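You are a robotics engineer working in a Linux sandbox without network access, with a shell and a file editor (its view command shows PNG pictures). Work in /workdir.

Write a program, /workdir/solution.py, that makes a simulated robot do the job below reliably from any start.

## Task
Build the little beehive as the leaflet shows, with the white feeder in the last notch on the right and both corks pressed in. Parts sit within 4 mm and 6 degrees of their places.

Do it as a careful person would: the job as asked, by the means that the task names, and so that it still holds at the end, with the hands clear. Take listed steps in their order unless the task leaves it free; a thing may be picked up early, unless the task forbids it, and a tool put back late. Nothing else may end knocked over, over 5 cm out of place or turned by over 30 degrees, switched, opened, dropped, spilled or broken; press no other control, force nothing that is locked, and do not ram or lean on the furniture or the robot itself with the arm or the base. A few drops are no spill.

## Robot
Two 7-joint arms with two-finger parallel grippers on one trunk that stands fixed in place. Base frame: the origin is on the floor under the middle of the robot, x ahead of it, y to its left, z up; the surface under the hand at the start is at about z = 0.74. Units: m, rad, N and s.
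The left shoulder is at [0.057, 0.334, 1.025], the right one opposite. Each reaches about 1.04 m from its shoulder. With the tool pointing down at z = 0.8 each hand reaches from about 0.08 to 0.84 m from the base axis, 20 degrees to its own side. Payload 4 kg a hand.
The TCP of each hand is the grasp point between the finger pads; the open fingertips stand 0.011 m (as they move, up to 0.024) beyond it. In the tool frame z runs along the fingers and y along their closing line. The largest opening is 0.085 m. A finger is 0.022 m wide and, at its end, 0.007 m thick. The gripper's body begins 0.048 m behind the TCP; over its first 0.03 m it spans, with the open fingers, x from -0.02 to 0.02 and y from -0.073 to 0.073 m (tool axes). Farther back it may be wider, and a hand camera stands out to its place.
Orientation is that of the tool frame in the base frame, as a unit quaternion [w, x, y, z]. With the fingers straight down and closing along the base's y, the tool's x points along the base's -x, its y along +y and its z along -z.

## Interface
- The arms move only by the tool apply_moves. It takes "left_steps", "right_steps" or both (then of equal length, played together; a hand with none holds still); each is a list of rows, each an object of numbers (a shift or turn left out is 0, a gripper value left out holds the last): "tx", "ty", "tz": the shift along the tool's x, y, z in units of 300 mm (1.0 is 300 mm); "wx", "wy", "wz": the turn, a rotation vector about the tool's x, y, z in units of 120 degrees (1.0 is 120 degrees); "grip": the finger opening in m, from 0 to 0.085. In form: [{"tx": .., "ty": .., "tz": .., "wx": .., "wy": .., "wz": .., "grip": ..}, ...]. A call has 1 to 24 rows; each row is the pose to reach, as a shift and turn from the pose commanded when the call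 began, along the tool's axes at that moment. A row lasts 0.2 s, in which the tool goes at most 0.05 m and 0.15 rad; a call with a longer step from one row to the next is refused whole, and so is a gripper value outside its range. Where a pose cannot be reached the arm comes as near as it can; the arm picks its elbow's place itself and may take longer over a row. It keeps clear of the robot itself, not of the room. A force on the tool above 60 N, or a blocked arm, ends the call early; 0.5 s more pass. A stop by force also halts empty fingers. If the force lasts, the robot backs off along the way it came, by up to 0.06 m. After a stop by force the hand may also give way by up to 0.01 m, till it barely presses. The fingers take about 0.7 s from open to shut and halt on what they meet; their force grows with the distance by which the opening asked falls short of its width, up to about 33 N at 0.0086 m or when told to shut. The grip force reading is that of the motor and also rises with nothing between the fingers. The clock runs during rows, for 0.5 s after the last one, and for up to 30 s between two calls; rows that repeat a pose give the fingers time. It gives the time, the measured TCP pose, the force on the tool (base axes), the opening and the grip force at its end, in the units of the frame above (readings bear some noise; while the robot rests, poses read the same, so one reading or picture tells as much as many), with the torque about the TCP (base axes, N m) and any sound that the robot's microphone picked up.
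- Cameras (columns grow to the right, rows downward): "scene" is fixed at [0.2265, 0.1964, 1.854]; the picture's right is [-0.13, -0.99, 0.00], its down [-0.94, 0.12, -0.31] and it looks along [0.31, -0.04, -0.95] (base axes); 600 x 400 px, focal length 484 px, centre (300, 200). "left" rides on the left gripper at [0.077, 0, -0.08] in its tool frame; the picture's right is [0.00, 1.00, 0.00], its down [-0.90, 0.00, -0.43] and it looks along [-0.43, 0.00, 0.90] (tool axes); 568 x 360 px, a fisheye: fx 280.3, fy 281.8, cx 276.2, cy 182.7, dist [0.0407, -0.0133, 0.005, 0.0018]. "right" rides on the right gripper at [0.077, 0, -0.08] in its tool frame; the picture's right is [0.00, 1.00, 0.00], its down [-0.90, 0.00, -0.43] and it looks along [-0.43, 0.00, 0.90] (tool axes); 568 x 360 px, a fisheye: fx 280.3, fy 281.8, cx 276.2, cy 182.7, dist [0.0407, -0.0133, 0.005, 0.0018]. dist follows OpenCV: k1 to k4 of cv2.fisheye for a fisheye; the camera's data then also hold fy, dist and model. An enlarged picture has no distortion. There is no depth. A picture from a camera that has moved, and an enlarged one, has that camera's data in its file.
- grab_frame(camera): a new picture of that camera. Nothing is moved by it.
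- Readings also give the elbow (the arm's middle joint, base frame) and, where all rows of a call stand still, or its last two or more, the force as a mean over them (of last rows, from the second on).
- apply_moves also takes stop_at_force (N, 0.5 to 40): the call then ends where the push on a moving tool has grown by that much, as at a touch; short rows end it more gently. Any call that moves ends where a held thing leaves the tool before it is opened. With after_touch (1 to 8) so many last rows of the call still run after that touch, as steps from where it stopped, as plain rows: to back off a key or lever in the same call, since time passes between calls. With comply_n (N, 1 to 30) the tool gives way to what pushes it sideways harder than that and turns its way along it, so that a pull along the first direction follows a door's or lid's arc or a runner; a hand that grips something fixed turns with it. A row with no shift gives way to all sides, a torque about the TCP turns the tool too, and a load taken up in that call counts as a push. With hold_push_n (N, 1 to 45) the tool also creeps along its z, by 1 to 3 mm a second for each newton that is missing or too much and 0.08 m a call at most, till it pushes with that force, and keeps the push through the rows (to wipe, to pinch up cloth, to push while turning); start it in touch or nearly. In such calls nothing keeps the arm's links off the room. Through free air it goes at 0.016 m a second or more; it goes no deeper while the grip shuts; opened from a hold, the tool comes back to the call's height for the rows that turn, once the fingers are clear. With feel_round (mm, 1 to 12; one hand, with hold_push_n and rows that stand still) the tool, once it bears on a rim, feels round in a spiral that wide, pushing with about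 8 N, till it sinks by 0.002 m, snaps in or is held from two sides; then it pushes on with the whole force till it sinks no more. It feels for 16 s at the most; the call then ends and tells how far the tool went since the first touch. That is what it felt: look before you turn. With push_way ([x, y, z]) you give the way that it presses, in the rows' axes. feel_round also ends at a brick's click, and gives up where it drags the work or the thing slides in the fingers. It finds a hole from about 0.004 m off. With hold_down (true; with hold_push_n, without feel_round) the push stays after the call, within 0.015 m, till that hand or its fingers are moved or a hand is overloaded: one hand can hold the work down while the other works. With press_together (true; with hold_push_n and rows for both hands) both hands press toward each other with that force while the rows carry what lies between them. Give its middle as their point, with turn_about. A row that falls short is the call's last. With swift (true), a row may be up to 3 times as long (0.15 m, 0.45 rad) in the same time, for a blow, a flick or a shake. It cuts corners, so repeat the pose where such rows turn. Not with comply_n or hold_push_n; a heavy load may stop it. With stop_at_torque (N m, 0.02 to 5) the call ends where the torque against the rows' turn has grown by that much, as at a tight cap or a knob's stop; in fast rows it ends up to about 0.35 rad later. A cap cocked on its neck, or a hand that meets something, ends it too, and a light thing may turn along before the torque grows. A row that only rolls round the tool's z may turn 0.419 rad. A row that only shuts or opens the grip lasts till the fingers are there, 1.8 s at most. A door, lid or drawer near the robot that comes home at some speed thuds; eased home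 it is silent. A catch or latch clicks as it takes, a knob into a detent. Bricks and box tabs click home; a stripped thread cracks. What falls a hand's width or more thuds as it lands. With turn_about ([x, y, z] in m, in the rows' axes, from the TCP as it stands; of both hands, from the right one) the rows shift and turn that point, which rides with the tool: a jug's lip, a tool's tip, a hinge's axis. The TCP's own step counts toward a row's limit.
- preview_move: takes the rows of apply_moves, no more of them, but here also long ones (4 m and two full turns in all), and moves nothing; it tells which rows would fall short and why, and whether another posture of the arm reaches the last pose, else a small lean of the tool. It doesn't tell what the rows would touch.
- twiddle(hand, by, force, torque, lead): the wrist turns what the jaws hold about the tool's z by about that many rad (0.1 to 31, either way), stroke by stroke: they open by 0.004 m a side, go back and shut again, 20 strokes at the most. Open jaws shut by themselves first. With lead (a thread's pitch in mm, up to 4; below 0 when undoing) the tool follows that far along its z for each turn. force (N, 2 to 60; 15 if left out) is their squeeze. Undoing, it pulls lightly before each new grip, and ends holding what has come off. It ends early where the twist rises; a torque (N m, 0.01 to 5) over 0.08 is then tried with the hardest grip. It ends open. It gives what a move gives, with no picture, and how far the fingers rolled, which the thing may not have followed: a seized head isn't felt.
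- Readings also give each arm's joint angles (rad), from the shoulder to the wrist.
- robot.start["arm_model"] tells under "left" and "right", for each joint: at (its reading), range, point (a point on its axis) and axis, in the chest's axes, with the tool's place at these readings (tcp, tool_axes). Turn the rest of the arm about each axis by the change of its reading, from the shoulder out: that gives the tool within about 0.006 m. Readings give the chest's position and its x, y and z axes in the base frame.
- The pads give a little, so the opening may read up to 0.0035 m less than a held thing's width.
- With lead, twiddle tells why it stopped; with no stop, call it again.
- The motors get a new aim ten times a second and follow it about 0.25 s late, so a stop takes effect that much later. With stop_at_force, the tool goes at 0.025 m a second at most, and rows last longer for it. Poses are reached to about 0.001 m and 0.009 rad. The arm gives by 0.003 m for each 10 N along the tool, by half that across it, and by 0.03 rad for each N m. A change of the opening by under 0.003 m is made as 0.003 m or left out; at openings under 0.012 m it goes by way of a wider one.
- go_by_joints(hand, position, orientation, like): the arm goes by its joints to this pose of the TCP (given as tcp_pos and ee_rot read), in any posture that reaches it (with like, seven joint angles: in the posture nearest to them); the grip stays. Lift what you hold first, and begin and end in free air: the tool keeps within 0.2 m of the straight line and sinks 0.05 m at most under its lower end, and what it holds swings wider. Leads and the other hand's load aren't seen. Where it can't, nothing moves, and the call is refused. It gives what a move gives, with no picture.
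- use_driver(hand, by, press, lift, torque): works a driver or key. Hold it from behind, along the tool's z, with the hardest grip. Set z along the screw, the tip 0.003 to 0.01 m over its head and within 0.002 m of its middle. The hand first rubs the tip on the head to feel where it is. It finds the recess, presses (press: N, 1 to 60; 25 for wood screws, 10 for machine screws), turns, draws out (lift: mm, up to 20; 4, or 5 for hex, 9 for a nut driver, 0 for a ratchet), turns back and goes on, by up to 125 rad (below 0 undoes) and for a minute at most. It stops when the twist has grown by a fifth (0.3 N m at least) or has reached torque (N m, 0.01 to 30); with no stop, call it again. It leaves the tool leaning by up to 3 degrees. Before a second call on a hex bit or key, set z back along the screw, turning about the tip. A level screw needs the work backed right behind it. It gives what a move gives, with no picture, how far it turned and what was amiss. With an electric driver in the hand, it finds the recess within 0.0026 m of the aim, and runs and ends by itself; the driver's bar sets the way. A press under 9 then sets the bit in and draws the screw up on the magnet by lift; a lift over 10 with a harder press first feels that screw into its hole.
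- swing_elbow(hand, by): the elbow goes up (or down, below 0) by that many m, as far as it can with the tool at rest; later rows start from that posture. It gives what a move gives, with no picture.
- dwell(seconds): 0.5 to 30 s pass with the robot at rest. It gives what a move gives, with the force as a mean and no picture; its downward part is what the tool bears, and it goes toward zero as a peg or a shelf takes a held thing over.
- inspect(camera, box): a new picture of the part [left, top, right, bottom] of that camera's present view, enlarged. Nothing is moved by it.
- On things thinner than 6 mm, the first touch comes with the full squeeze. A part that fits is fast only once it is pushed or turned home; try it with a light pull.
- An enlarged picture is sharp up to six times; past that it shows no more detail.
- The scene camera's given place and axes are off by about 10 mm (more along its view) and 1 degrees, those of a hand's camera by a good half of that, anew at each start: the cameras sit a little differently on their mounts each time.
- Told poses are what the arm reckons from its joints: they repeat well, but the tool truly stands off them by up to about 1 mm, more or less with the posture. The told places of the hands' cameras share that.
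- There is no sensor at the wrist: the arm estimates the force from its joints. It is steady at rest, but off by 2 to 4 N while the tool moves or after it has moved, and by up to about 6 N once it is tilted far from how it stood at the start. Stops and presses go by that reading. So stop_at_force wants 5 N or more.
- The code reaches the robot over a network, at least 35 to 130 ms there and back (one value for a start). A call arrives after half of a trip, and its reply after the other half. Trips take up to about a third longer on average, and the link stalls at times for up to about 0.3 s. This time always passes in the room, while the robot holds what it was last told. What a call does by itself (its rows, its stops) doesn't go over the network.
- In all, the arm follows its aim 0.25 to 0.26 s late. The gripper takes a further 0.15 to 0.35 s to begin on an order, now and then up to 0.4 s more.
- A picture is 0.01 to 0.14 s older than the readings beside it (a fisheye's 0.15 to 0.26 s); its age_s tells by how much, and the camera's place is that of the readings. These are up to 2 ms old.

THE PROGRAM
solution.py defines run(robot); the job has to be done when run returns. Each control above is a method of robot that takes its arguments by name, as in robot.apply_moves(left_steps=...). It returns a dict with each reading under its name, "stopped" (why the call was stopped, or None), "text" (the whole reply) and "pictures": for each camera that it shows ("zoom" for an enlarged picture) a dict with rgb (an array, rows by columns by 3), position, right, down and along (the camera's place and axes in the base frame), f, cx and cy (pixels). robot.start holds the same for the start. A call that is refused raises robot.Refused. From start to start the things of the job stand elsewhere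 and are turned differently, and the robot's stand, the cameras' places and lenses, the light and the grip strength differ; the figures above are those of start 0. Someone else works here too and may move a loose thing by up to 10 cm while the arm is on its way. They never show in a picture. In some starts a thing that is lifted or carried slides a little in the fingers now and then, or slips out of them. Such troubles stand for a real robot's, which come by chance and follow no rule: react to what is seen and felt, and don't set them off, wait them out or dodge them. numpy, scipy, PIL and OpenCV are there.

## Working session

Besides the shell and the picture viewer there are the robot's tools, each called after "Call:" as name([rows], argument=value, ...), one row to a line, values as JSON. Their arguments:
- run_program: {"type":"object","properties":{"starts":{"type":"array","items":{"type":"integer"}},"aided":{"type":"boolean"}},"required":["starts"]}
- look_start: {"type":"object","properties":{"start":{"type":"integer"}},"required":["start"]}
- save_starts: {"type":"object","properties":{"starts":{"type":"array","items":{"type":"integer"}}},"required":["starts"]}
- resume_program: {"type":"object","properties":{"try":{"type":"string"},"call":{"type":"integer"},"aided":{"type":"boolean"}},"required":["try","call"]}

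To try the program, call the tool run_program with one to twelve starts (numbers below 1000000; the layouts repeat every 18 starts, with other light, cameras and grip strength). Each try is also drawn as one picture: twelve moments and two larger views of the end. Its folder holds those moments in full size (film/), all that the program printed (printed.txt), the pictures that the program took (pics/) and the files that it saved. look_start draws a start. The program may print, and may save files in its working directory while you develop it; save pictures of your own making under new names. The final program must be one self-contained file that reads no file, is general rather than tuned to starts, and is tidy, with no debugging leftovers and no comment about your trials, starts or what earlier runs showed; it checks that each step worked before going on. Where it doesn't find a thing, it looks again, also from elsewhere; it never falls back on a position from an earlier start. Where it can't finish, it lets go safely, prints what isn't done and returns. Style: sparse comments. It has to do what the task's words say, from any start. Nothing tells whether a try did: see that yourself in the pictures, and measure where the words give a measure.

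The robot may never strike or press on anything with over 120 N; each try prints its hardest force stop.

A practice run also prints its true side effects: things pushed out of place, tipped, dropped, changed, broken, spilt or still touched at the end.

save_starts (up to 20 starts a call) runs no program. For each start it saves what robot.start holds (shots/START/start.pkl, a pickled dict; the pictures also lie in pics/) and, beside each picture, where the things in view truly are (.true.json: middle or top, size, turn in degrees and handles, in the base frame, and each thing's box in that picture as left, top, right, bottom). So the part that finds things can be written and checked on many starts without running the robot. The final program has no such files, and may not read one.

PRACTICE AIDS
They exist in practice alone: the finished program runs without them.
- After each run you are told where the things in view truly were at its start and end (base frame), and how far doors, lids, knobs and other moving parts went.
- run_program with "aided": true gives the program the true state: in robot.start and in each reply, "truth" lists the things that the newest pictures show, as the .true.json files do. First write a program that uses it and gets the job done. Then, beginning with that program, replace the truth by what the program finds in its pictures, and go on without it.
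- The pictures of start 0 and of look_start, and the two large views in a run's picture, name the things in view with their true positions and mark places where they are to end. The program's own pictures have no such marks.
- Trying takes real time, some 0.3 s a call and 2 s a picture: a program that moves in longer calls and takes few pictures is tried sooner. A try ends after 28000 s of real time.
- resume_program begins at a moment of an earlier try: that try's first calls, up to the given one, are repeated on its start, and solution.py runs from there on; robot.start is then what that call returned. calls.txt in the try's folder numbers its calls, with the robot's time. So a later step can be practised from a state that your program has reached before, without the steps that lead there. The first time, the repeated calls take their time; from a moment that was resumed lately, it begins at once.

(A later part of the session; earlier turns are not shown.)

```bash
cd /workdir; cat src/c_fit.py
```

```text
# ---------------------------------------------------------------- pictures

TABLE_HUE = np.array([0.35, 0.10])
HUES = ((TOP, 0.35, 0.10), (TOP, 0.29, 0.07), (WOOD, 0.2, 0.23), (WOOD, 0.11, 0.16), (GREEN, -0.17, 0.28),
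        (YELLOW, 0.2, 0.62), (YELLOW, 0.05, 0.5), (RED, 0.62, 0.05), (WHITE, 0, 0), (OTHER, -0.3, -0.03))


def hue_of(rgb):
    logs = np.log(rgb + 6.0)
    return logs[..., :2] - logs[..., 1:]


def hue_table():
    hues = np.array(HUES)
    grid = np.stack(np.meshgrid(*[np.arange(256) / 100 - 0.8] * 2, indexing="ij"), -1)
    return hues[np.linalg.norm(grid[..., None, :] - hues[:, 1:], axis=-1).argmin(-1), 0].astype(np.uint8)


HUE_TABLE = hue_table()


def pick(image, uv, how=cv2.INTER_LINEAR):
    return cv2.remap(image, np.asarray(uv, np.float32), None, how, borderMode=cv2.BORDER_REPLICATE)


class Camera:
    """What is learnt of a camera: its true pose in its told one, and its colour cast."""

    def __init__(self):
        self.mount, self.cast = np.eye(4), np.zeros(2)

    def balance(self, images):
        pixels = np.vstack([cv2.blur(image, (5, 5))[::5, ::5].reshape(-1, 3) for image in images])
        hues, centre = hue_of(pixels[pixels.max(1) > 60].astype(float)), TABLE_HUE + [0.03, 0]
        for radius in (0.16, 0.13, 0.1, 0.08, 0.06):
            near = np.linalg.norm(hues - centre, axis=1) < radius
            if near.any():
                centre = np.median(hues[near], axis=0)
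        self.cast = centre - TABLE_HUE


class View:
    """A pinhole picture; blinds are the robot's own parts that may stand in it."""

    def __init__(self, picture, camera, blinds=()):
        self.rgb = picture["rgb"]
        self.f, self.centre = picture["f"], np.array([picture["cx"], picture["cy"]]) - 0.5
        u, _, vt = np.linalg.svd(np.array([picture["right"], picture["down"], picture["along"]]).T)
        self.told = pose(picture["position"], u @ vt)
        self.camera, self.blinds, self.slip = camera, list(blinds), np.eye(4)
        self.size = np.array(self.rgb.shape[1::-1])

    @property
    def T(self):
        return self.told @ self.camera.mount @ self.slip

    @cached_property
    def smooth(self):
        return cv2.GaussianBlur(self.rgb.astype(np.float32), (0, 0), 0.7)

    @cached_property
    def labels(self):
        soft = cv2.GaussianBlur(self.smooth, (0, 0), 0.9)
        index = np.clip((hue_of(soft) - self.camera.cast + 0.805) * 100, 0, 255).astype(np.uint8)
        labels = HUE_TABLE[index[..., 0], index[..., 1]]
        labels[soft.max(2) < 22] = OTHER
        labels[(soft[..., 1] > 243) & (soft[..., 2] > 215)] = WOOD | WHITE
        return labels

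    @cached_property
    def grain(self):
        """Edge strength and direction as a double-angle vector, sharp and blurred."""
        gx, gy = (cv2.Sobel(self.smooth, cv2.CV_32F, *d, scale=0.125) for d in ((1, 0), (0, 1)))
        field = np.dstack([(gx * gx - gy * gy).sum(2), 2 * (gx * gy).sum(2)])
        field /= np.linalg.norm(field, axis=2, keepdims=True) + 90
        return field, cv2.GaussianBlur(field, (0, 0), 2.5)

    def project(self, points):
        c = apply(inv(self.T), points)
        return c[..., :2] / np.maximum(c[..., 2:], 1e-3) * self.f + self.centre

    def within(self, uv, border=3):
        return ((uv > border) & (uv < self.size - 1 - border)).all(-1)

    def scale(self, point):
        return self.f / max(0.05, apply(inv(self.T), point)[2])

    def sees(self, points, bodies):
        eye = self.T[:3, 3]
        seen = self.within(self.project(points))
        if not seen.any():
            return seen
        middle = points.mean(0)
        spread = np.linalg.norm(points - middle, axis=1).max()
        for grow, group in ((-2e-5, bodies), (0.002, self.blinds)):
            for body in group:
                if seen.any() and segment_distance(body.middle, eye, middle) < body.shape.radius + spread:
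                    back = inv(body.T)
                    seen[seen] = ~body.shape.hides(apply(back, eye), apply(back, points[seen]), grow)
        return seen

    def cover(self, body):
        mask = np.zeros(self.rgb.shape[:2], np.uint8)
        corners = apply(body.T, body.shape.corners)
        ahead = (apply(inv(self.T), corners)[..., 2] > 0.01).all(1)
        for box in self.project(corners[ahead]):
            cv2.fillConvexPoly(mask, cv2.convexHull(box.round().astype(np.int32)), 255)
        return cv2.dilate(mask, np.ones((5, 5), np.uint8))

    def unexplained(self, bodies):
        """The labels, with 0 where the bodies or the robot account for them."""
        taken = np.zeros_like(self.labels)
        for body in bodies:
            taken |= self.cover(body) & np.uint8(np.bitwise_or.reduce(body.shape.tint) | OTHER)
        for blind in self.blinds:
            taken |= self.cover(blind)
        return self.labels * (self.labels & taken == 0)

    def tinted(self, points, tints):
        return pick(self.labels, self.project(points), cv2.INTER_NEAREST) & tints > 0

    def edges_of(self, body, others):
        """The body's edge points that this picture should show clear of other edges."""
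        points, ways = apply(body.T, body.shape.edge), body.shape.way @ body.T[:3, :3].T
        grazed = np.abs((unit(self.T[:3, 3] - points) @ body.T[:3, :3] * body.shape.bulge).sum(1)) < 0.113
        if norm(self.T[:3, 3] - body.middle) > 0.25:
            grazed &= ~body.shape.faint
        rows = np.flatnonzero(grazed)[self.sees(points[grazed], [body, *others])]
        if len(rows) < 3:
            return rows[:0]
        points, ways = points[rows], ways[rows]
        uv = self.project(points)
        tangent = self.project(points + MM * ways) - uv
        length = np.linalg.norm(tangent, axis=1)
        tangent = unit(tangent)
        i, j = cKDTree(uv).query_pairs(max(4.0, 2.5 * np.median(length)), output_type="ndarray").T
        d = uv[j] - uv[i]
        close = np.abs(d[:, 0] * tangent[i, 1] - d[:, 1] * tangent[i, 0]) < 3
        close &= np.abs((tangent[i] * tangent[j]).sum(1)) > 0.9
        close &= np.linalg.norm(np.cross(points[j] - points[i], ways[i]), axis=1) > 1.4 * MM
        depth = np.linalg.norm(points - self.T[:3, 3], axis=1)
        i, j = i[close], j[close]
        blurred = length * depth / self.f < 0.2 * MM
        blurred[np.where(depth[i] - points[i, 2] > depth[j] - points[j, 2], i, j)] = True
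        return rows[~blurred]

    def faces_of(self, body, others):
        points = apply(body.T, body.shape.face)
        facing = (unit(self.T[:3, 3] - points) * (body.shape.normal @ body.T[:3, :3].T)).sum(1)
        rows = thin(np.flatnonzero(facing > 0.35), 120)
        return rows[self.sees(points[rows], [body, *others])] if len(rows) else rows

    def find_edges(self, points, ways, reach):
        """For each edge point: the picture's normal, and the offset and strength of the likeliest edge along it."""
        uv = self.project(points)
        tangent = self.project(points + MM * ways) - uv
        length = np.linalg.norm(tangent, axis=1, keepdims=True)
        normal = unit(tangent)[:, ::-1] * [-1, 1]
        tangent = unit(tangent) * np.clip(length, 0.7, 3)
        steps = np.arange(-np.ceil(reach) - 2, np.ceil(reach) + 2.5)
        grid = uv[:, None] + steps[:, None] * normal[:, None]
        profile = sum(pick(self.smooth, grid + k * tangent[:, None], cv2.INTER_CUBIC) for k in (-0.8, 0, 0.8)) / 3
        slope = np.linalg.norm(profile[:, 2:] - profile[:, :-2], axis=2) / 2
        before, here, after = slope[:, :-2], slope[:, 1:-1], slope[:, 2:]
        merit = ((here >= before) & (here > after) & (here > 3)) * np.sqrt(np.minimum(here, 30))
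        merit = merit * np.exp(-(steps[2:-2] / reach) ** 2)
        best = np.arange(len(uv)), merit.argmax(1)
        bend = np.minimum(before[best] - 2 * here[best] + after[best], -1e-6)
        offset = steps[2:-2][best[1]] + np.clip((before[best] - after[best]) / (2 * bend), -0.5, 0.5)
        return normal, offset, here[best] * (merit[best] > 0)

    @cached_property
    def lines(self):
        found = [cv2.createLineSegmentDetector().detect(np.ascontiguousarray(self.rgb[..., c]))[0] for c in (0, 1)]
        ends = np.concatenate([[[[0, 0, 20, 0]]], *(f for f in found if f is not None)]).reshape(-1, 2, 2)
        return ends[np.linalg.norm(ends[:, 1] - ends[:, 0], axis=1) > 12]

    def stray_lines(self, bodies, tints):
        """Sight lines to the ends of the straight edges that border on these colours and belong to none of the bodies."""
        drawn = [np.zeros((1, 4))]
        for body in bodies:
            points = apply(body.T, body.shape.edge)
            rows = self.sees(points, bodies)
            uv, ahead = self.project(points[rows]), self.project(points[rows] + MM * body.shape.way[rows] @ body.T[:3, :3].T)
            drawn += [np.c_[uv, 12 * s * unit(ahead - uv)] for s in (1, -1)]
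        a, b = self.lines[:, 0], self.lines[:, 1]
        along, way = np.linspace(a, b, 9)[1:-1], unit(b - a)
        sides = [along + s * way[:, ::-1] * [-1, 1] for s in (3, -3)]
        stray = (cKDTree(np.vstack(drawn)).query(np.dstack([along, 0 * along + 12 * way]))[0] < 3).mean(0) < 0.6
        stray &= np.linalg.norm((pick(self.smooth, sides[0]) - pick(self.smooth, sides[1])).mean(0), axis=1) > 18
        stray &= np.any([(pick(self.labels, uv, cv2.INTER_NEAREST) & tints > 0).mean(0) > 0.5 for uv in sides], axis=0)
        ends = self.lines[stray]
        return unit(np.dstack([(ends - self.centre) / self.f, np.ones(ends.shape[:2])]) @ self.T[:3, :3].T)

    def agreement(self, points, ways, blurred):
        uv = self.project(points)
        t = unit(self.project(points + MM * ways) - uv)
        g = pick(self.grain[blurred], uv)
        return g[..., 0] * (t[..., 1] ** 2 - t[..., 0] ** 2) - g[..., 1] * 2 * t[..., 0] * t[..., 1]


# ---------------------------------------------------------------- fitting shapes to pictures

def best_views(body, views, others, count):
    points = apply(body.T, thin(body.shape.face, 30))
    shares = np.array([v.sees(points, others).mean() for v in views])
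    merit = shares * np.sqrt([v.scale(body.middle) for v in views])
    rays = unit(np.array([v.T[:3, 3] for v in views]) - body.middle)
    chosen = []
    while len(chosen) < count and (merit * (shares > 0.25)).max() > 0:
        k = (merit * (shares > 0.25)).argmax()
        chosen.append(views[k])
        merit *= np.minimum(1, np.linalg.norm(rays - rays[k], axis=1) / 0.35 + 0.3)
        merit[k] = 0
    return chosen


def evidence(body, views, others):
    """How well the pictures bear out each of the body's edge points, from 0 to 1; less where its colours are wrong."""
    edges, colours = [], []
    for view in views:
        rows = view.edges_of(body, others)
        if len(rows):
            points, ways = apply(body.T, body.shape.edge[rows]), body.shape.way[rows] @ body.T[:3, :3].T
            reach = max(2, 1.5 * MM * view.scale(body.middle))
            _, offset, strength = view.find_edges(points, ways, reach)
            aligned = np.clip(view.agreement(points[None], ways[None], False)[0] * 4, 0, 1)
            edges.append(aligned * (strength > 0) * np.exp(-(1.5 * offset / reach) ** 2))
        rows = view.faces_of(body, others)
        if len(rows):
            colours.append(view.tinted(apply(body.T, body.shape.face[None, rows]), body.shape.tint[rows])[0])
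    if not edges or not colours:
        return np.zeros(0)
    return np.concatenate(edges) * min(1, np.concatenate(colours).mean() / 0.8)


def quality(body, views, others=()):
    marks = evidence(body, views, others)
    return marks.sum() / (len(marks) + 8)


def polish(body, views, others, spread, axes=np.eye(3), pivot=None, rounds=5, first=200):
    """Random search for the pose whose edges and colours agree best; spread is its range about the given axes."""
    rng = np.random.default_rng(0)
    pivot = body.middle if pivot is None else pivot
    shape, start = body.shape, body.T
    shown = [(v, thin(v.edges_of(body, others), 90), thin(v.faces_of(body, others), 40)) for v in views]
    shown = [(v, e, f) for v, e, f in shown if len(e) and len(f)]
    if not shown:
        return
    spread = np.array(spread, float)
    elite = np.zeros((1, 6))
    for k in range(rounds):
        count = 160 if k else first
        fresh = elite[rng.integers(len(elite), size=count)] + rng.normal(size=(count, 6)) * spread * 0.5 ** k
        steps = np.vstack([elite, fresh])
        turns = Rotation.from_rotvec(steps[:, 3:] @ axes.T).as_matrix().transpose(0, 2, 1)
        shifts = (pivot + steps[:, :3] @ axes.T)[:, None]
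        score = 0
        for view, e, f in shown:
            points = (apply(start, shape.edge[e]) - pivot) @ turns + shifts
            ways = shape.way[e] @ start[:3, :3].T @ turns
            tints = view.tinted((apply(start, shape.face[f]) - pivot) @ turns + shifts, shape.tint[f])
            score = score + len(e) * (view.agreement(points, ways, k < rounds - 2).mean(1) + 0.6 * tints.mean(1))
        elite = steps[np.argsort(-score)[:8]]
    body.T = nudged(start, np.r_[axes @ elite[0, :3], axes @ elite[0, 3:]], pivot)


class Belief:
    """What is known of a body before a fit: a pose, and its doubt about a pivot along given axes."""

    def __init__(self, body, doubt, axes=np.eye(3), pivot=None, T=None):
        self.body, self.doubt, self.axes = body, np.array(doubt, float), axes
        self.T = body.T if T is None else T
        self.pivot = apply(self.T, body.shape.middle) if pivot is None else pivot

    def rows(self):
        D = self.T @ inv(self.body.T)
        weigh = np.kron(np.eye(2), self.axes.T) / self.doubt[:, None]
        return weigh, weigh @ np.r_[apply(D, self.pivot) - self.pivot, rotvec(D)]


def fit(beliefs, views, others=(), reaches=(3, 2, 1.2, 0.8, 0.8), loose=None):
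    """Draws the bodies' edges onto the pictures' edges; loose gives the doubt of pictures that may move as well."""
    loose = loose or {}
    column = {id(x): 6 * k for k, x in enumerate([*beliefs, *loose])}
    bodies = [b.body for b in beliefs]
    others = [b for b in others if b not in bodies]
    size, shown = 6 * len(column), []
    for k, reach in enumerate(reaches):
        if k in (0, len(reaches) // 2):
            shown = [(b, v, v.edges_of(b.body, [x for x in bodies if x is not b.body] + others))
                     for b in beliefs for v in views]
        H, g = np.zeros((size, size)), np.zeros(size)

        def add(keys, J, r):
            index = np.concatenate([column[id(key)] + np.arange(6) for key in keys])
            H[np.ix_(index, index)] += J.T @ J
            g[index] += J.T @ r
        for belief, view, rows in shown:
            if len(rows) < 3:
                continue
            body, C = belief.body, view.T
            points = apply(body.T, body.shape.edge[rows])
            c = apply(inv(C), points)
            pixels = max(1.8, reach * MM * view.f / np.median(c[:, 2]))
            normal, offset, strength = view.find_edges(points, body.shape.way[rows] @ body.T[:3, :3].T, pixels)
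            weight = np.minimum(strength / 15, 1) / np.sqrt(1 + (offset / (0.3 * pixels)) ** 2) / (0.8 * pixels)
            local = np.c_[normal, -(normal * c[:, :2]).sum(1) / c[:, 2]] * (weight * view.f / c[:, 2])[:, None]
            world = local @ C[:3, :3].T
            J = np.c_[world, np.cross(points - belief.pivot, world)]
            if view in loose:
                add((belief, view), np.c_[J, -local, -np.cross(c, local)], weight * offset)
            else:
                add((belief,), J, weight * offset)
        for belief in beliefs:
            add((belief,), *belief.rows())
        for view, doubt in loose.items():
            weigh = np.diag(1 / np.repeat(doubt, 3))
            add((view,), weigh, -weigh @ np.r_[view.slip[:3, 3], rotvec(view.slip)])
        step = np.linalg.solve(H, g).reshape(-1, 6)
        for belief, d in zip(beliefs, step):
            belief.body.T = nudged(belief.body.T, d, belief.pivot)
        for view, d in zip(loose, step[len(beliefs):]):
            view.slip = view.slip @ pose(d[:3], rot(d[3:]))


class Wireframe:
    """The straight edges in space that three pictures agree on, known bodies left aside."""

    def __init__(self, views, known, tints):
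        self.views = views
        sights, wires = [(v.T[:3, 3], v.stray_lines(known, tints)) for v in views], [np.zeros((0, 2, 3))]
        for eye, rays in sights:
            heights = [self.heights(eye, rays, *other) for other in sights if 0.05 < norm(other[0] - eye) < 0.4]
            for k, ends in enumerate(rays):
                options = [z[k][np.isfinite(z[k]).all(1)] for z in heights]
                options = [z for z in options if len(z)]
                if len(options) > 1:
                    pool = np.vstack(options)
                    votes = sum(np.exp(-((pool[:, None] - z) ** 2).sum(2).min(1) / 0.007 ** 2) for z in options)
                    z = pool[np.linalg.norm(pool - pool[votes.argmax()], axis=1) < 0.007].mean(0)
                    if votes.max() > 1.6 and z.max() > TABLE + 0.005:
                        wires.append((eye + ends * ((z - eye[2]) / ends[:, 2])[:, None])[None])
        self.wires = np.concatenate(wires)

    @staticmethod
    def heights(eye, rays, other_eye, other_rays):
        """For each pair of edges from two pictures: the heights of the first one's ends if they can be the same edge."""
        planes, own = (unit(np.cross(r[:, 0], r[:, 1])) for r in (other_rays, rays))
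        far = (planes @ (other_eye - eye))[:, None] / (np.einsum("nek,mk->nme", rays, planes) + 1e-12)
        points = eye + far[..., None] * rays[:, None]
        along = other_rays[:, 1] - other_rays[:, 0]
        share = np.einsum("nmek,mk->nme", unit(points - other_eye) - other_rays[:, None, 0], along / (along ** 2).sum(1)[:, None])
        overlap = np.ptp(np.clip(share, 0, 1), axis=2) / np.maximum(np.ptp(share, axis=2), 1)
        fits = (overlap > 0.4) & (np.abs(own @ planes.T) < 0.99) & (np.abs(points[..., 2] - TABLE - 0.12) < 0.13).all(2)
        return np.where(fits[..., None], points[..., 2], np.inf)

    def propose(self, shape, count):
        """Poses that lay an edge of the shape along one wire, ranked by how much of the others they account for."""
        lengths = np.linalg.norm(self.wires[:, 1] - self.wires[:, 0], axis=1)
        wires, lengths = (a[lengths < 2 * shape.half.max() + 0.008] for a in (self.wires, lengths))
        if len(wires) < 3:
            return []
        cloud = np.vstack([np.linspace(*wire, int(length / 0.004) + 2) for wire, length in zip(wires, lengths)])
        cloud = cloud[np.unique((cloud / 0.004).round(), axis=0, return_index=True)[1]]
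        corner, size = shape.middle - shape.half - 0.012, (shape.half / MM).astype(int) + 13
        field = np.ones(size, bool)
        field[tuple(((shape.edge - corner) / 0.002).round().astype(int).T)] = False
        field = np.exp(-(ndimage.distance_transform_edt(field) / 2) ** 2)
        rolls = np.array([turn(EZ * a) for a in np.arange(0, 2 * PI, PI / 18)])
        found, used = [], np.full((1, 3), 9.0)
        for k in np.argsort(-lengths):
            middle = wires[k].mean(0)
            if np.linalg.norm(used - middle, axis=1).min() < 0.006 or len(used) > 150:
                continue
            used = np.vstack([used, middle])
            starts = [T for length, T in shape.ribs if lengths[k] - 0.008 < length < 2.5 * lengths[k]]
            near = cloud[np.linalg.norm(cloud - middle, axis=1) < 1.6 * shape.radius]
            for ends in (wires[k], wires[k][::-1]) if starts else ():
                backs = (np.array(starts)[:, None] @ rolls @ inv(along_line(*ends))).reshape(-1, 4, 4)
                for sample, kept in ((80, 120), (600, 6)):
                    local = thin(near, sample) @ backs[:, :3, :3].transpose(0, 2, 1) + backs[:, None, :3, 3]
                    merit = field[tuple(np.clip((local - corner) / 0.002 + 0.5, 0, size - 1).astype(int).T)].mean(0) * len(near)
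                    order = np.argsort(-merit)[:kept]
                    backs, merit = backs[order], merit[order]
                found += zip(merit, inv(backs))
        if not found:
            return []
        merits, poses = (np.array(column) for column in zip(*found))
        return poses[np.argsort(-np.sqrt(merits) * self.likeness(shape, poses))[:count]]

    def likeness(self, shape, poses):
        """A quick score of many poses by edges and colours, in the three pictures that suit each best."""
        edges, faces = thin(np.arange(len(shape.edge)), 100), thin(np.flatnonzero(shape.outward), 40)
        turns, shifts = poses[:, :3, :3].transpose(0, 2, 1), poses[:, None, :3, 3]
        points, ways, skin = shape.edge[edges] @ turns + shifts, shape.way[edges] @ turns, shape.face[faces] @ turns + shifts
        scores = [(np.maximum(v.agreement(points, ways, False), 0) * v.within(v.project(points))).mean(1)
                  * v.tinted(skin, np.bitwise_or.reduce(shape.tint)).mean(1) for v in self.views]
        return np.sort(scores, axis=0)[-3:].sum(0)


class ColourSpace:
    """For each cell over the table, the share of pictures that show a colour there, known bodies left aside."""

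    def __init__(self, views, known, colours, cell=0.004):
        self.cell, self.origin = cell, np.array([0.1, -0.75, TABLE])
        nx, ny, nz = (np.array([1.05, 1.55, 0.18]) / cell).astype(int)
        counts = {c: np.zeros((nz, ny, nx), np.uint8) for c in colours}
        total, top = np.zeros((nz, ny, nx), np.uint8), np.zeros((ny, nx), np.uint8)
        for view in views:
            labels = view.unexplained(known)
            P = np.array([[view.f, 0, view.centre[0]], [0, view.f, view.centre[1]], [0, 0, 1]]) @ inv(view.T)[:3]
            for k in range(nz):
                H = np.c_[P[:, :2] * cell, P @ np.r_[self.origin + EZ * k * cell, 1]]
                layer = cv2.warpPerspective(labels, H, (nx, ny), flags=cv2.INTER_NEAREST | cv2.WARP_INVERSE_MAP)
                total[k] += layer > 0
                for c in colours:
                    counts[c][k] += layer & c > 0
                if k == 0:
                    top += layer & TOP
        self.share = {c: counts[c] / (total + np.float32(0.7)) for c in colours}
        top = ndimage.binary_opening(top > 0.5 * total[0], np.ones((3, 3))).astype(np.uint8)
        patches = ndimage.label(top)[0]
        top[np.bincount(patches.ravel())[patches] * cell ** 2 < 0.002] = 0
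        if top.any():
            cv2.fillConvexPoly(top, cv2.convexHull(cv2.findNonZero(top)), 1)
        self.inland = ndimage.distance_transform_edt(top) * cell

    def spots(self, mask):
        return self.origin + self.cell * np.c_[np.argwhere(mask)[:, ::-1], np.zeros(mask.sum())]

    def propose(self, shape, rests, count):
        """The likeliest poses of a shape; rests are the poses it may have over the origin."""
        main = np.bincount(shape.tint[shape.outward]).argmax()
        nz, ny, nx = self.share[main].shape
        likely = ndimage.maximum_filter(self.share[main].max(0) > 0.45, int(2 * shape.half.min() / self.cell) + 3)
        likely = ndimage.binary_fill_holes(likely) & (self.inland > 0)
        stride = 1 if shape.radius < 0.12 else 2
        ys, xs = (stride * a for a in np.nonzero(likely[::stride, ::stride]))
        found = []
        for rest in rests:
            rise = shape.normal @ rest[2, :3]
            usable = shape.outward & (rise > -0.3) & (apply(rest, shape.face)[:, 2] < TABLE + nz * self.cell)
            inner = thin(np.flatnonzero(usable), 160)
            outer = thin(np.flatnonzero(usable & (rise < 0.75)), 100)
            points = apply(rest, np.vstack([(shape.face - 0.001 * shape.normal)[inner],
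                                            (shape.face + 0.009 * shape.normal)[outer]]))
            cells = np.round((points - EZ * TABLE) / self.cell).astype(int)
            offsets = (np.clip(cells[:, 2], 0, nz - 1) * ny + cells[:, 1]) * nx + cells[:, 0]
            tints = np.r_[shape.tint[inner], [main] * len(outer)]
            weights = np.r_[np.full(len(inner), 1 / len(inner)), np.full(len(outer), -0.7 / len(outer))]
            spots = ys * nx + xs
            for step, kept in ((12, 2500), (4, 400), (1, 150)):
                score = sum(weights[r] * self.share[tints[r]].take(spots + offsets[r], mode="clip")
                            for r in range(0, len(offsets), step))
                order = np.argsort(-score)[:kept]
                spots, score = spots[order], score[order]
            found += [(merit, spot % nx, spot // nx, rest) for merit, spot in zip(score, spots) if merit > 0.12]
        poses, middles = [], np.full((1, 3), 9.0)
        for _, x, y, rest in sorted(found, key=lambda f: -f[0])[:6000]:
            T = shifted(rest, np.r_[self.origin[:2] + self.cell * np.array([x, y]), 0])
            if np.linalg.norm(middles - apply(T, shape.middle), axis=1).min() > max(0.02, 0.25 * shape.radius):
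                poses.append(T)
                middles = np.vstack([middles, apply(T, shape.middle)])
                if len(poses) == count:
                    break
        return poses
```

```bash
cd /workdir; cat src/b2_kit.py; cat dev.py ed.py lg.sh src/z_dev.py src/z_drop.py; cat t66.py t69.py t70.py
```

```text
CORNERS = ((1, 1), (-1, 1), (-1, -1), (1, -1))
NOTCHES = (-70, -42, -14, 14, 42, 70)
DECK, RIDGE = 26, 156
STRIP_SOCKETS, STRIP_SLOT = (-120, -58, 4, 66), 124


def kit():
    teeth = [(around(x, 6.8), 7, (90, 101)) for x in NOTCHES]
    sockets = [(around(97 * a, 8.35), around(68 * b, 8.35), (11, 27)) for a, b in CORNERS]
    grooves = [((-16, -8), (-3.5, 9.5), 200), ((-3.5, 9.5), (-16, -8), 200)]
    slots = [(99, around(y, 6.9), (6, 40)) for y in (-75, -25, 25, 75)]

    def hanger(colour, holes=()):
        ends = [((6 * a, 12 * a), (64 * b, 78 * b), 20) for a, b in CORNERS]
        return block(colour, 11, 77, (-9, 0), [*ends, *holes]) + block(colour, 5.9, 15.8, (0, 16.5))

    def disc(r, z):
        return [box for a in (0.3, PI / 4, PI / 2 - 0.3) for box in block(WOOD, r * np.cos(a), r * np.sin(a), z)]
    return {
        "floor": Shape(block(WOOD, 118, 89, (0, DECK), [(56, 36, (20.5, 27)), (46, 26.5, 30), *sockets])
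                       + block(YELLOW, 46, (-125, -89), (10, 18))),
        "screen": Shape(block(WHITE, 54.9, 35, (0, 3.9)) + block(WHITE, 21.1, 5.5, (3.9, 16.8)), pitch=2),
        "post": Shape(block(WOOD, 15, 15, (0, 120), grooves) + block(WOOD, 8, 8, (-14, 0)), pitch=2),
        "side": Shape(block(GREEN, 59.4, 6, (0, 100)), pitch=2),
        "back": Shape(block(GREEN, 88.4, 6, (0, 100), teeth)),
        "front": Shape(block(YELLOW, 88.4, 6, (0, 100), [*teeth, (16, 7, (4, 16))])
                       + block(YELLOW | WOOD | WHITE, 29, (-12, -6), (4, 33.5), [(18, 20, 40), (23.2, 10, 40)])),
        "gate": Shape(block(RED, 22.5, (-3, 0), (0, 68), [(around(x, 3.5), 9, (5.5, 14.4)) for x in (-11, 0, 11)])
                      + block(RED, 8.95, (-17.3, -3), (51.5, 67.5)), pitch=1.5),
        "frame": Shape(hanger(WOOD) + block(WOOD, 7.7, 50, (-80, -9), [(9, 44, (-74, 0))])
                       + block(YELLOW, 2, 44, (-74, -9))),
        "feeder": Shape(hanger(WHITE, [(6.8, (20 * s, 43 * s), 30) for s in (1, -1)]) + block(WHITE, 10.5, 50, (-80, -9))),
        "roof": Shape(block(GREEN, 122, 93, (0, 34), [(114, 85, 24)]) + block(WOOD, 40, 8, (34, 54.5)),
                      rings=[(70 * s, 34 * s, 34, 10.3) for s in (1, -1)]),
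        "cork": Shape(disc(8.6, (0, 2)) + disc(9.6, (2, 9.3)) + disc(14.8, (9.3, 20)) + disc(12.7, (20, 21.8)), pitch=2,
                      rings=[(0, 0, 0, 8.8), (0, 0, 9.4, 15), (0, 0, 20.1, 15), (0, 0, 21.9, 13.1)], faint_above=21,
                      drums=[(4, 9.8), (7, 10), (11, 15), (14.7, 15), (18.4, 15)]),
        "strip": Shape(block(WOOD, 145, 30, (0, 30), [*((around(x, 8.7), 8.7, (15, 31)) for x in STRIP_SOCKETS),
                                                      (around(STRIP_SLOT, 2.1), 23.2, (5, 31))])),
        "rack": Shape(block(WOOD, 55, 96, (0, 30), [(35, 99, 40), *slots]) + block(WOOD, 35, 58, (0, 6), [(40, 42, 9)])),
        "stand": Shape(block(WOOD, 125, 76, (0, 90), [(130, 66, (10, 99))])),
    }


SHAPES = kit()


def fingertip(opening):
    """How far the fingertips stand beyond the TCP."""
    return np.sqrt(0.05715 ** 2 - (opening / 2 - 0.005) ** 2) - 0.0322


@lru_cache(None)
def hand_shape(opening_mm, camera):
    half, tip = opening_mm / 2, fingertip(opening_mm * MM) / MM
    boxes = block(OTHER, 20, 43, (-100, -47)) + block(OTHER, 38, 38, (-300, -100))
    if camera:
        boxes += (block(OTHER, (-56, 96), 16, (-120, -80), [((-34, 60), 20, (-100, 0))])
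                  + block(OTHER, (38, 80), 45, (-165, -132)) + block(OTHER, 50, 50, (-360, -250)))
    for s in (1, -1):
        boxes += (block(OTHER, 11, (s * half, s * (half + 7)), (tip - 38, tip - 2))
                  + block(OTHER, 9, (s * half, s * (half + 7)), (tip - 2, tip))
                  + block(OTHER, 7.5, (s * (half + 7), s * (half + 13)), (tip - 38, tip - 6))
                  + block(OTHER, 18, (s * half, s * (half + 16)), (-50, tip - 38))
                  + block(OTHER, 15, (s * (half + 16), s * (half + 34)), (tip - 56, tip - 41))
                  + block(OTHER, 15, (s * (half + 16), s * (0.66 * half + 47)), (tip - 72, tip - 56))
                  + block(OTHER, 15, (s * 40, s * (0.27 * half + 62)), (-95, tip - 72)))
    shape = Shape(boxes, pitch=0)
    skin, slack = [], []
    for lo, hi in zip(shape.lo, shape.hi):
        pitch, extra = (0.006, 0) if hi[2] > -0.01 else (0.011, 0.002) if hi[2] > -0.09 else (0.02, 0.008)
        grid = np.stack(np.meshgrid(*[np.linspace(l, h, int((h - l) / pitch) + 2) for l, h in zip(lo, hi)]), -1)
        skin.append(grid[((grid == lo) | (grid == hi)).any(-1)])
        slack += [extra] * len(skin[-1])
    shape.skin, shape.slack = np.vstack(skin), np.array(slack)
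    return shape


def hand_at(T, opening, camera=True):
    return Body("hand", T, hand_shape(round(opening / MM), camera))


import pickle,glob,sys,json,os
os.environ['OMP_NUM_THREADS']=os.environ['OPENBLAS_NUM_THREADS']='1'
VERB=True
def note(*a):
    if VERB: print(*a)
def keep(*a): pass
def trace(*a): pass
for _n in['a_base','b_shapes','b2_kit','c_fit','d_find','e_arm','f_bench','g_plan','h_build']:
    if os.path.exists(f'src/{_n}.py'): exec(compile(open(f'src/{_n}.py').read(),f'src/{_n}.py','exec'))
cv2.setNumThreads(1)
_m=open('meas.py').read(); exec(_m[_m.index('def bundle'):_m.index('def rests')])
np.set_printoptions(precision=2,suppress=True,linewidth=200,legacy='1.25')
def load(run):
    L=pickle.load(open(glob.glob(f'runs/{run}/log.pkl')[0],'rb')); cams={h:Camera() for h in HANDS}
    L=[l for l in L if l['h']!='scene']
    for h in cams:
        if any(l['h']==h for l in L): cams[h].balance([l['pic']['rgb'] for l in L if l['h']==h])
    return L,[View(l['pic'],cams[l['h']],[hand_at(pose(*l['pose']),l['st'][l['h']+'_opening'],False)]) for l in L],cams
class Run:
    def __init__(s,name):
        s.dir=sorted(glob.glob(f'runs/*{name}'))[-1]; s.K=[]; f=open(s.dir+'/keep.pkl','rb')
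        while True:
            try: s.K.append(pickle.load(f))
            except EOFError: break
        s.cams={h:Camera() for h in HANDS}; s.meta=[k for k in s.K if k[1]=='view']
        for k in s.K:
            if k[1]=='camera': s.cams[k[2]].mount,s.cams[k[2]].cast=k[3:5]
        s.files=sorted(glob.glob(s.dir+'/pics/*_zoom.png'),key=lambda f:int(os.path.basename(f).split('_')[0]))
    def view(s,i):
        p=json.load(open(s.files[i][:-3]+'json')); p['rgb']=cv2.imread(s.files[i])[:,:,::-1].copy(); m=s.meta[i]
        v=View(p,s.cams[m[2]],[hand_at(m[3],m[4],False)]); v.tool=m[3]; return v
def dataset(l):
    if l in(1,4,6,12,14,17):
        L,V,cams=load(f'007_start{l}'); M=pickle.load(open('mounts.pkl','rb'))
        for h in cams: cams[h].mount=M[l][h]
        return V
    r=Run(f'011_start{108+l}'); return [r.view(i) for i in range(21)]
def drawb(v,bodies):
    im=v.rgb.copy()
    for b in bodies:
        P=apply(b.T,b.shape.edge)
        for u in v.project(P[v.sees(P,bodies)]): cv2.circle(im,tuple((u*16).round().astype(int)),10,(0,0,255),-1,cv2.LINE_AA,4)
    return im
def truth(s):
    T={}
    for c in['scene','left','right']:
        for t in json.load(open(f'shots/{s%18}/pics/000_{c}.true.json'))['things']: T[(t['name'],tuple(t['centre']))]=t
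    return list(T.values())
NAMES={'hive floor':'floor','floor screen':'screen','corner post':'post','hive side':'side','hive back':'back','hive front':'front','entrance gate':'gate','comb frame':'frame'}
PAL=np.array([[120,60,60],[230,200,150],[0,160,0],[255,220,0],[255,0,0],[255,255,255],[0,0,0],[0,200,255],[255,0,255]],np.uint8)
def topview(bodies,n=0.33,spots=()):
    im=np.full((int(1000*n),int(1400*n),3),255,np.uint8)
    P=lambda p:np.c_[(0.75-p[:,1]),(1.1-p[:,0])]*1000*n
    for p in P(np.array(spots).reshape(-1,3)): im[int(p[1])%im.shape[0],int(p[0])%im.shape[1]]=0
    boxes=[(c[:,2].max(),c,col,b.kind) for b in bodies for c,col in zip(apply(b.T,b.shape.corners),b.shape.colours)]
    for z,c,col,k in sorted(boxes,key=lambda x:x[0]):
        g=int(220-(z-TABLE)*500); rgb={WOOD:(220,180,120),GREEN:(0,140,0),YELLOW:(240,200,0),RED:(255,0,0),WHITE:(170,220,255)}.get(col,(g,g,g))
        if k in('post','cork'): rgb=(130,60,0)
        cv2.fillConvexPoly(im,cv2.convexHull(P(c).round().astype(np.int32)),rgb)
    return im
def scene(s):
    K,cl,spots=pickle.load(open(f'v/known{s}.pkl','rb'))
    return [Body(k,T) for k,T in K],Body('clutter',pose(EZ*TABLE),Shape(cl,pitch=0)),spots
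import types
def bench_at(run,pic=1e9):
    r=Run(run); s=int(r.dir.split('start')[-1]); b=Bench(types.SimpleNamespace(start=pickle.load(open(f'shots/{s%18}/start.pkl','rb'))))
    b.things=[Body(k,T) for k,T in [k for k in r.K if k[1]=='scene' and k[0]<=pic][-1][2]]
    g=[k for k in r.K if k[1]=='ground'][-1]; b.clutter=Body('clutter',pose(EZ*TABLE),Shape(g[2],pitch=0)); b.spots=g[3]
    b.hive=b.loose('floor')
    for kind in SLOTS:
        if any(x.kind==SLOTS[kind][0] for x in b.hive): b.hive+=[p for sl in empty_slots(kind,b.hive) for p in b.loose(kind) if gap(p.T,sl[0].aim())[0]<0.004]
    return r,b
def wrap(a): return (a + np.pi) % (2 * np.pi) - np.pi
def zoom(v,b,size=190,others=()):
    c=v.project(b.middle+b.T[:3,2]*0.0); k=568/size; M=np.array([[k,0,284-k*c[0]],[0,k,284-k*c[1]]]); im=cv2.warpAffine(v.rgb,M,(568,568),flags=cv2.INTER_CUBIC)
    P=apply(b.T,b.shape.edge)
    for u in v.project(P[v.sees(P,[b,*others])]): cv2.circle(im,tuple(((M@np.r_[u,1])*16).round().astype(int)),16,(0,0,255),-1,cv2.LINE_AA,4)
    return im
def shown(A, B): return ((A[:3, 3] - B[:3, 3]) * 1000).round(1), np.degrees(rotvec(A @ inv(B))).round(1)
def sub(f,a,b,n=1):
    p=f'/workdir/src/{f}.py'; s=open(p).read()
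    assert s.count(a)>=1,(f,a[:60])
    assert n==0 or s.count(a)==n,(f,s.count(a),a[:60])
    open(p,'w').write(s.replace(a,b))
def cut(f,a,z,b):
    "replace from a up to (not including) z"
    p=f'/workdir/src/{f}.py'; s=open(p).read(); assert s.count(a)==1,(f,s.count(a),a)
    i=s.index(a); j=s.index(z,i+1) if z else len(s)
    open(p,'w').write(s[:i]+b+s[j:])
#!/bin/bash
# lg.sh RUN : compact job list (plain good jobs are left out)
for d in runs/*$1*; do echo "== $d"; grep -E '^(JOB|SITS|TROUBLE|RETRY|FOUND|absent|recount|DRAG|SLID|CRASH|REFUSED|pressed|SOUND|   #[0-9]* pic)' $d/log.txt | awk '/ pic /{p=$3; next} /^JOB/{printf "; %s@%s", $2, p+1; for(i=3;i<=NF;i++) if($i=="to") printf ">%s", $(i+1); next} /^SITS/{if($3>2.2||$4<0.62) printf " sits(%s,q%s)", $3,$4; next} /^SLID/{gsub(/[][]/," "); printf " slid(%.0f,%.0f,%.0f°)",$3,$5,$7; next} /^RETRY/{printf " RETRY(%.0f)",$3*1000; next} /^pressed/{printf " pressed(%s,%s)",$2,$3; next} /^SOUND.*snap/{next} {printf " |%s", $0}' | sed 's/>floor//g; s/stand 0.00//'; echo; done
import pickle as _pk
np.set_printoptions(precision=3, suppress=True, linewidth=220, legacy="1.25")
_LOG = open("log.txt", "w"); _KEEP = open("keep.pkl", "wb"); _N = {"pic": 0, "call": 0, "t": time.time()}
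def note(*a): print(*a, file=_LOG, flush=True)
def keep(*a): _pk.dump((_N["pic"] - 1, *a), _KEEP); _KEEP.flush()
def trace(arm, control, arguments, reply):
    _N["call"] += 1
    if control == "inspect":
        _N["pic"] += 1
        keep("view", arm.name, arm.pose, arm.opening, reply.get("truth"))
        note(f"   #{_N['call']} pic {_N['pic'] - 1}")
        return
    odd = [f"{k}={str(v)[:90]}" for k, v in reply.items() if "reach" in k]
    if reply.get("heard"): note("SOUND", repr(reply["heard"]))
    rows = arguments.get(arm.name + "_steps", [{}])
    what = "jgo" if control == "go_by_joints" else f"grip {rows[0]['grip']:.3f}" if "grip" in rows[0] else "move" + "".join(f" {k[:9]}={v}" for k, v in arguments.items() if "steps" not in k and "way" not in k)
    note(f"   #{_N['call']} {reply['clock']:.0f}s/{time.time() - _N['t']:.0f} {arm.name[0]} {what}", (arm.pose[:3, 3] * 1000).round(1), "F", arm.force, "o", arm.opening,
         *(["q", arm.joints.round(2)] if what == "jgo" else []), *(["STOP", reply["stopped"][:60]] if reply["stopped"] else []), *odd)
def shown(A, B): return ((A[:3, 3] - B[:3, 3]) * 1000).round(1), np.degrees(rotvec(A @ inv(B))).round(1)
_run = run
def run(robot):
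    try: _run(robot)
    except Exception:
        import traceback; note("CRASH", traceback.format_exc()); raise
_P = {"screen": .5, "post": .2, "side": .4, "back": .12, "front": .12, "gate": .3, "frame": .35, "feeder": .5, "roof": .4, "cork": .5, "floor": 0}
_D = {"u": None, "rng": None, "last": False}
_bring, _swing, _assemble = Carry.bring, Arm.swing, assemble
def _bring2(c, place):
    rng = _D["rng"] = _D["rng"] or np.random.default_rng(int(c.bench.hive[0].T[0, 3] * 1e7))
    _D["u"] = rng.random() if rng.random() < _P[c.part.kind] and not _D["last"] else None
    try: _bring(c, place)
    finally: _D["u"] = None
    if place.host in c.bench.hive: _D["last"] = False
def _swing2(a, goal):
    if _D["u"] is None: return _swing(a, goal)
    _swing(a, a.joints + _D["u"] * (goal - a.joints)); _D["last"] = True
    note("TROUBLE DROP", round(_D["u"], 2)); a.grip(0.06); raise Slipped("dropped")
def assemble(bench):
    while True:
        try: return _assemble(bench)
        except Trouble as t:
            kind, slots = next((k, s) for k in SLOTS for s in [tick_off(bench, k)] if s)
            note("TROUBLE GIVEUP", kind, t)
            if kind in ("post", "back", "front", "roof", "cork"): raise
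            for b in sorted(bench.loose(kind), key=lambda b: b.T[2, 2])[:len(bench.loose(kind)) >= len(slots)]: b.kind = "junk"
            ghost = Body(kind, slots[0][0].aim(), Shape(block(OTHER, 2, 2, 2))); bench.things.append(ghost); bench.hive.append(ghost)
Carry.bring, Arm.swing = _bring2, _swing2
# replays the in-hand fits of recorded runs
from dev import *
import dev, re
dev.VERB=False
for name in sys.argv[1:]:
    r=Run(name); H={k[0]:k for k in r.K if k[1]=='held'}; S={k[0]:k for k in r.K if k[1]=='scene'}
    oldq={}; slid=set()
    for l in open(r.dir+'/log.txt'):
        if ' pic ' in l: pic=int(l.split()[-1])
        elif l.startswith('   held'): oldq[pic]=float(l.split()[1])
        elif l.startswith('SLID'): slid.add(pic)
    dq=[]
    for pic in sorted(H):
        _,_,kind,held,taken,width=H[pic]; v=r.view(pic); B=[Body(k,T) for k,T in S[pic][2]]
        part=min((b for b in B if b.kind==kind),key=lambda b:gap(b.T,v.tool@held)[0])
        if pic-1 not in H:
            g=min((g for g in grasps(kind) if abs(g.width-width)<1e-5),key=lambda g:(lambda d:d[0]+.1*d[1])(gap(backed(S[pic-1][2][0][1]@g.T,.04),r.meta[pic-1][3])))
            c=Carry.__new__(Carry); c.grasp=g; c.taken=c.held=inv(g.T) if pic in slid else taken; c.plumb=plumb_in(r.meta[pic-1][3]); c.bumped=False
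            c.side_views=[1]*(kind=='gate'); q=0.7*(kind!='gate')
        c.arm=types.SimpleNamespace(pose=v.tool,opening=width); c.part=part; part.quality=q
        c.bench=types.SimpleNamespace(look=lambda a:v,without=lambda *x:[b for b in B if b not in x],hive=[],things=B)
        c.sight(Place(TABLE_TOP,np.eye(4),2)); q=part.quality; dq.append(q-oldq[pic])
        d=gap(c.held,held)
        if d[0]>0.0016 or d[1]>0.02 or q<oldq[pic]-0.04: print(name,pic,kind,'old',oldq[pic],'new',round(q,2),((c.held-held)[:3,3]*1000).round(1),round(np.degrees(d[1]),1),'from nominal',((c.held@c.grasp.T)[:3,3]*1000).round(1))
    print(name,'mean dq',np.mean(dq).round(3),len(dq))
from dev import *
r,b=bench_at('025_start248',176)
sc=[k for k in r.K if k[1]=='scene' and k[0]<=176][-1]
print([x.kind for x in b.hive])
for f in b.loose('frame'):
    print(f.T.round(3))
    h=holds(b,'frame',f.T,lift_of(f),b.without(f)); print('holds',[(a.name,g.width,round(v.cost,1)) for (a,g),v in h.items()])
    for g in grasps('frame'):
        tool=f.T@g.T
        if tool[2,2]>-.3: continue
        way=[tool,backed(tool,HOVER),shifted(tool,lift_of(f)*EZ)]
        print('  ',round(g.width*1000),round(np.degrees(np.arccos(-g.T[2,2]))),round(np.degrees(np.arccos(-tool[2,2]))),tool[:3,2].round(2),[''.join(str(int(a.solve(w) is not None)) for w in way) for a in b.arms],
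          np.round(np.array(finger_room(way,g.width,b.without(f)))*1000,1),[(x.kind,round(room(hand_at(tool,g.width),[x])*1000,1)) for x in b.without(f) if room(hand_at(tool,g.width),[x])<.004],[round(min(room(hand_at(P,OPEN),b.robot_parts(a)) for P in way)*1000) for a in b.arms])
# seat hypothesis quality in all seat checks
from dev import *
import collections
by=collections.defaultdict(list)
for d in sorted(glob.glob('runs/02[45]_*')):
    name=d.split('/')[1]; r=Run(name); S={k[0]:k for k in r.K if k[1]=='scene'}
    for l in open(d+'/log.txt'):
        if ' pic ' in l: pic=int(l.split()[-1])
        elif l.startswith('SITS'):
            B=[Body(k,T) for k,T in S[pic][2]]; p=B[0]; host=[x for x in B[1:] if x.kind==SLOTS[p.kind][0]]
            aim=min((pl.rest(p.kind) for s in empty_slots(p.kind,host) for pl in s),key=lambda T:gap(T,p.T)[0]+.02*gap(T,p.T)[1])
            t=p.put(aim); v=r.view(pic); refit(Belief(t,(0.002,0.002,0.002,0.01,0.01,0.02)),[v],B[1:])
            by[p.kind].append((round(t.quality,2),float(l.split()[3]),round(gap(t.T,aim)[0]*1000,1),name[9:],pic))
for k,v in by.items(): print(k,len(v),np.median([x[0] for x in v]),sorted(v)[:4],'far',sorted(v,key=lambda x:-x[2])[:2])
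```

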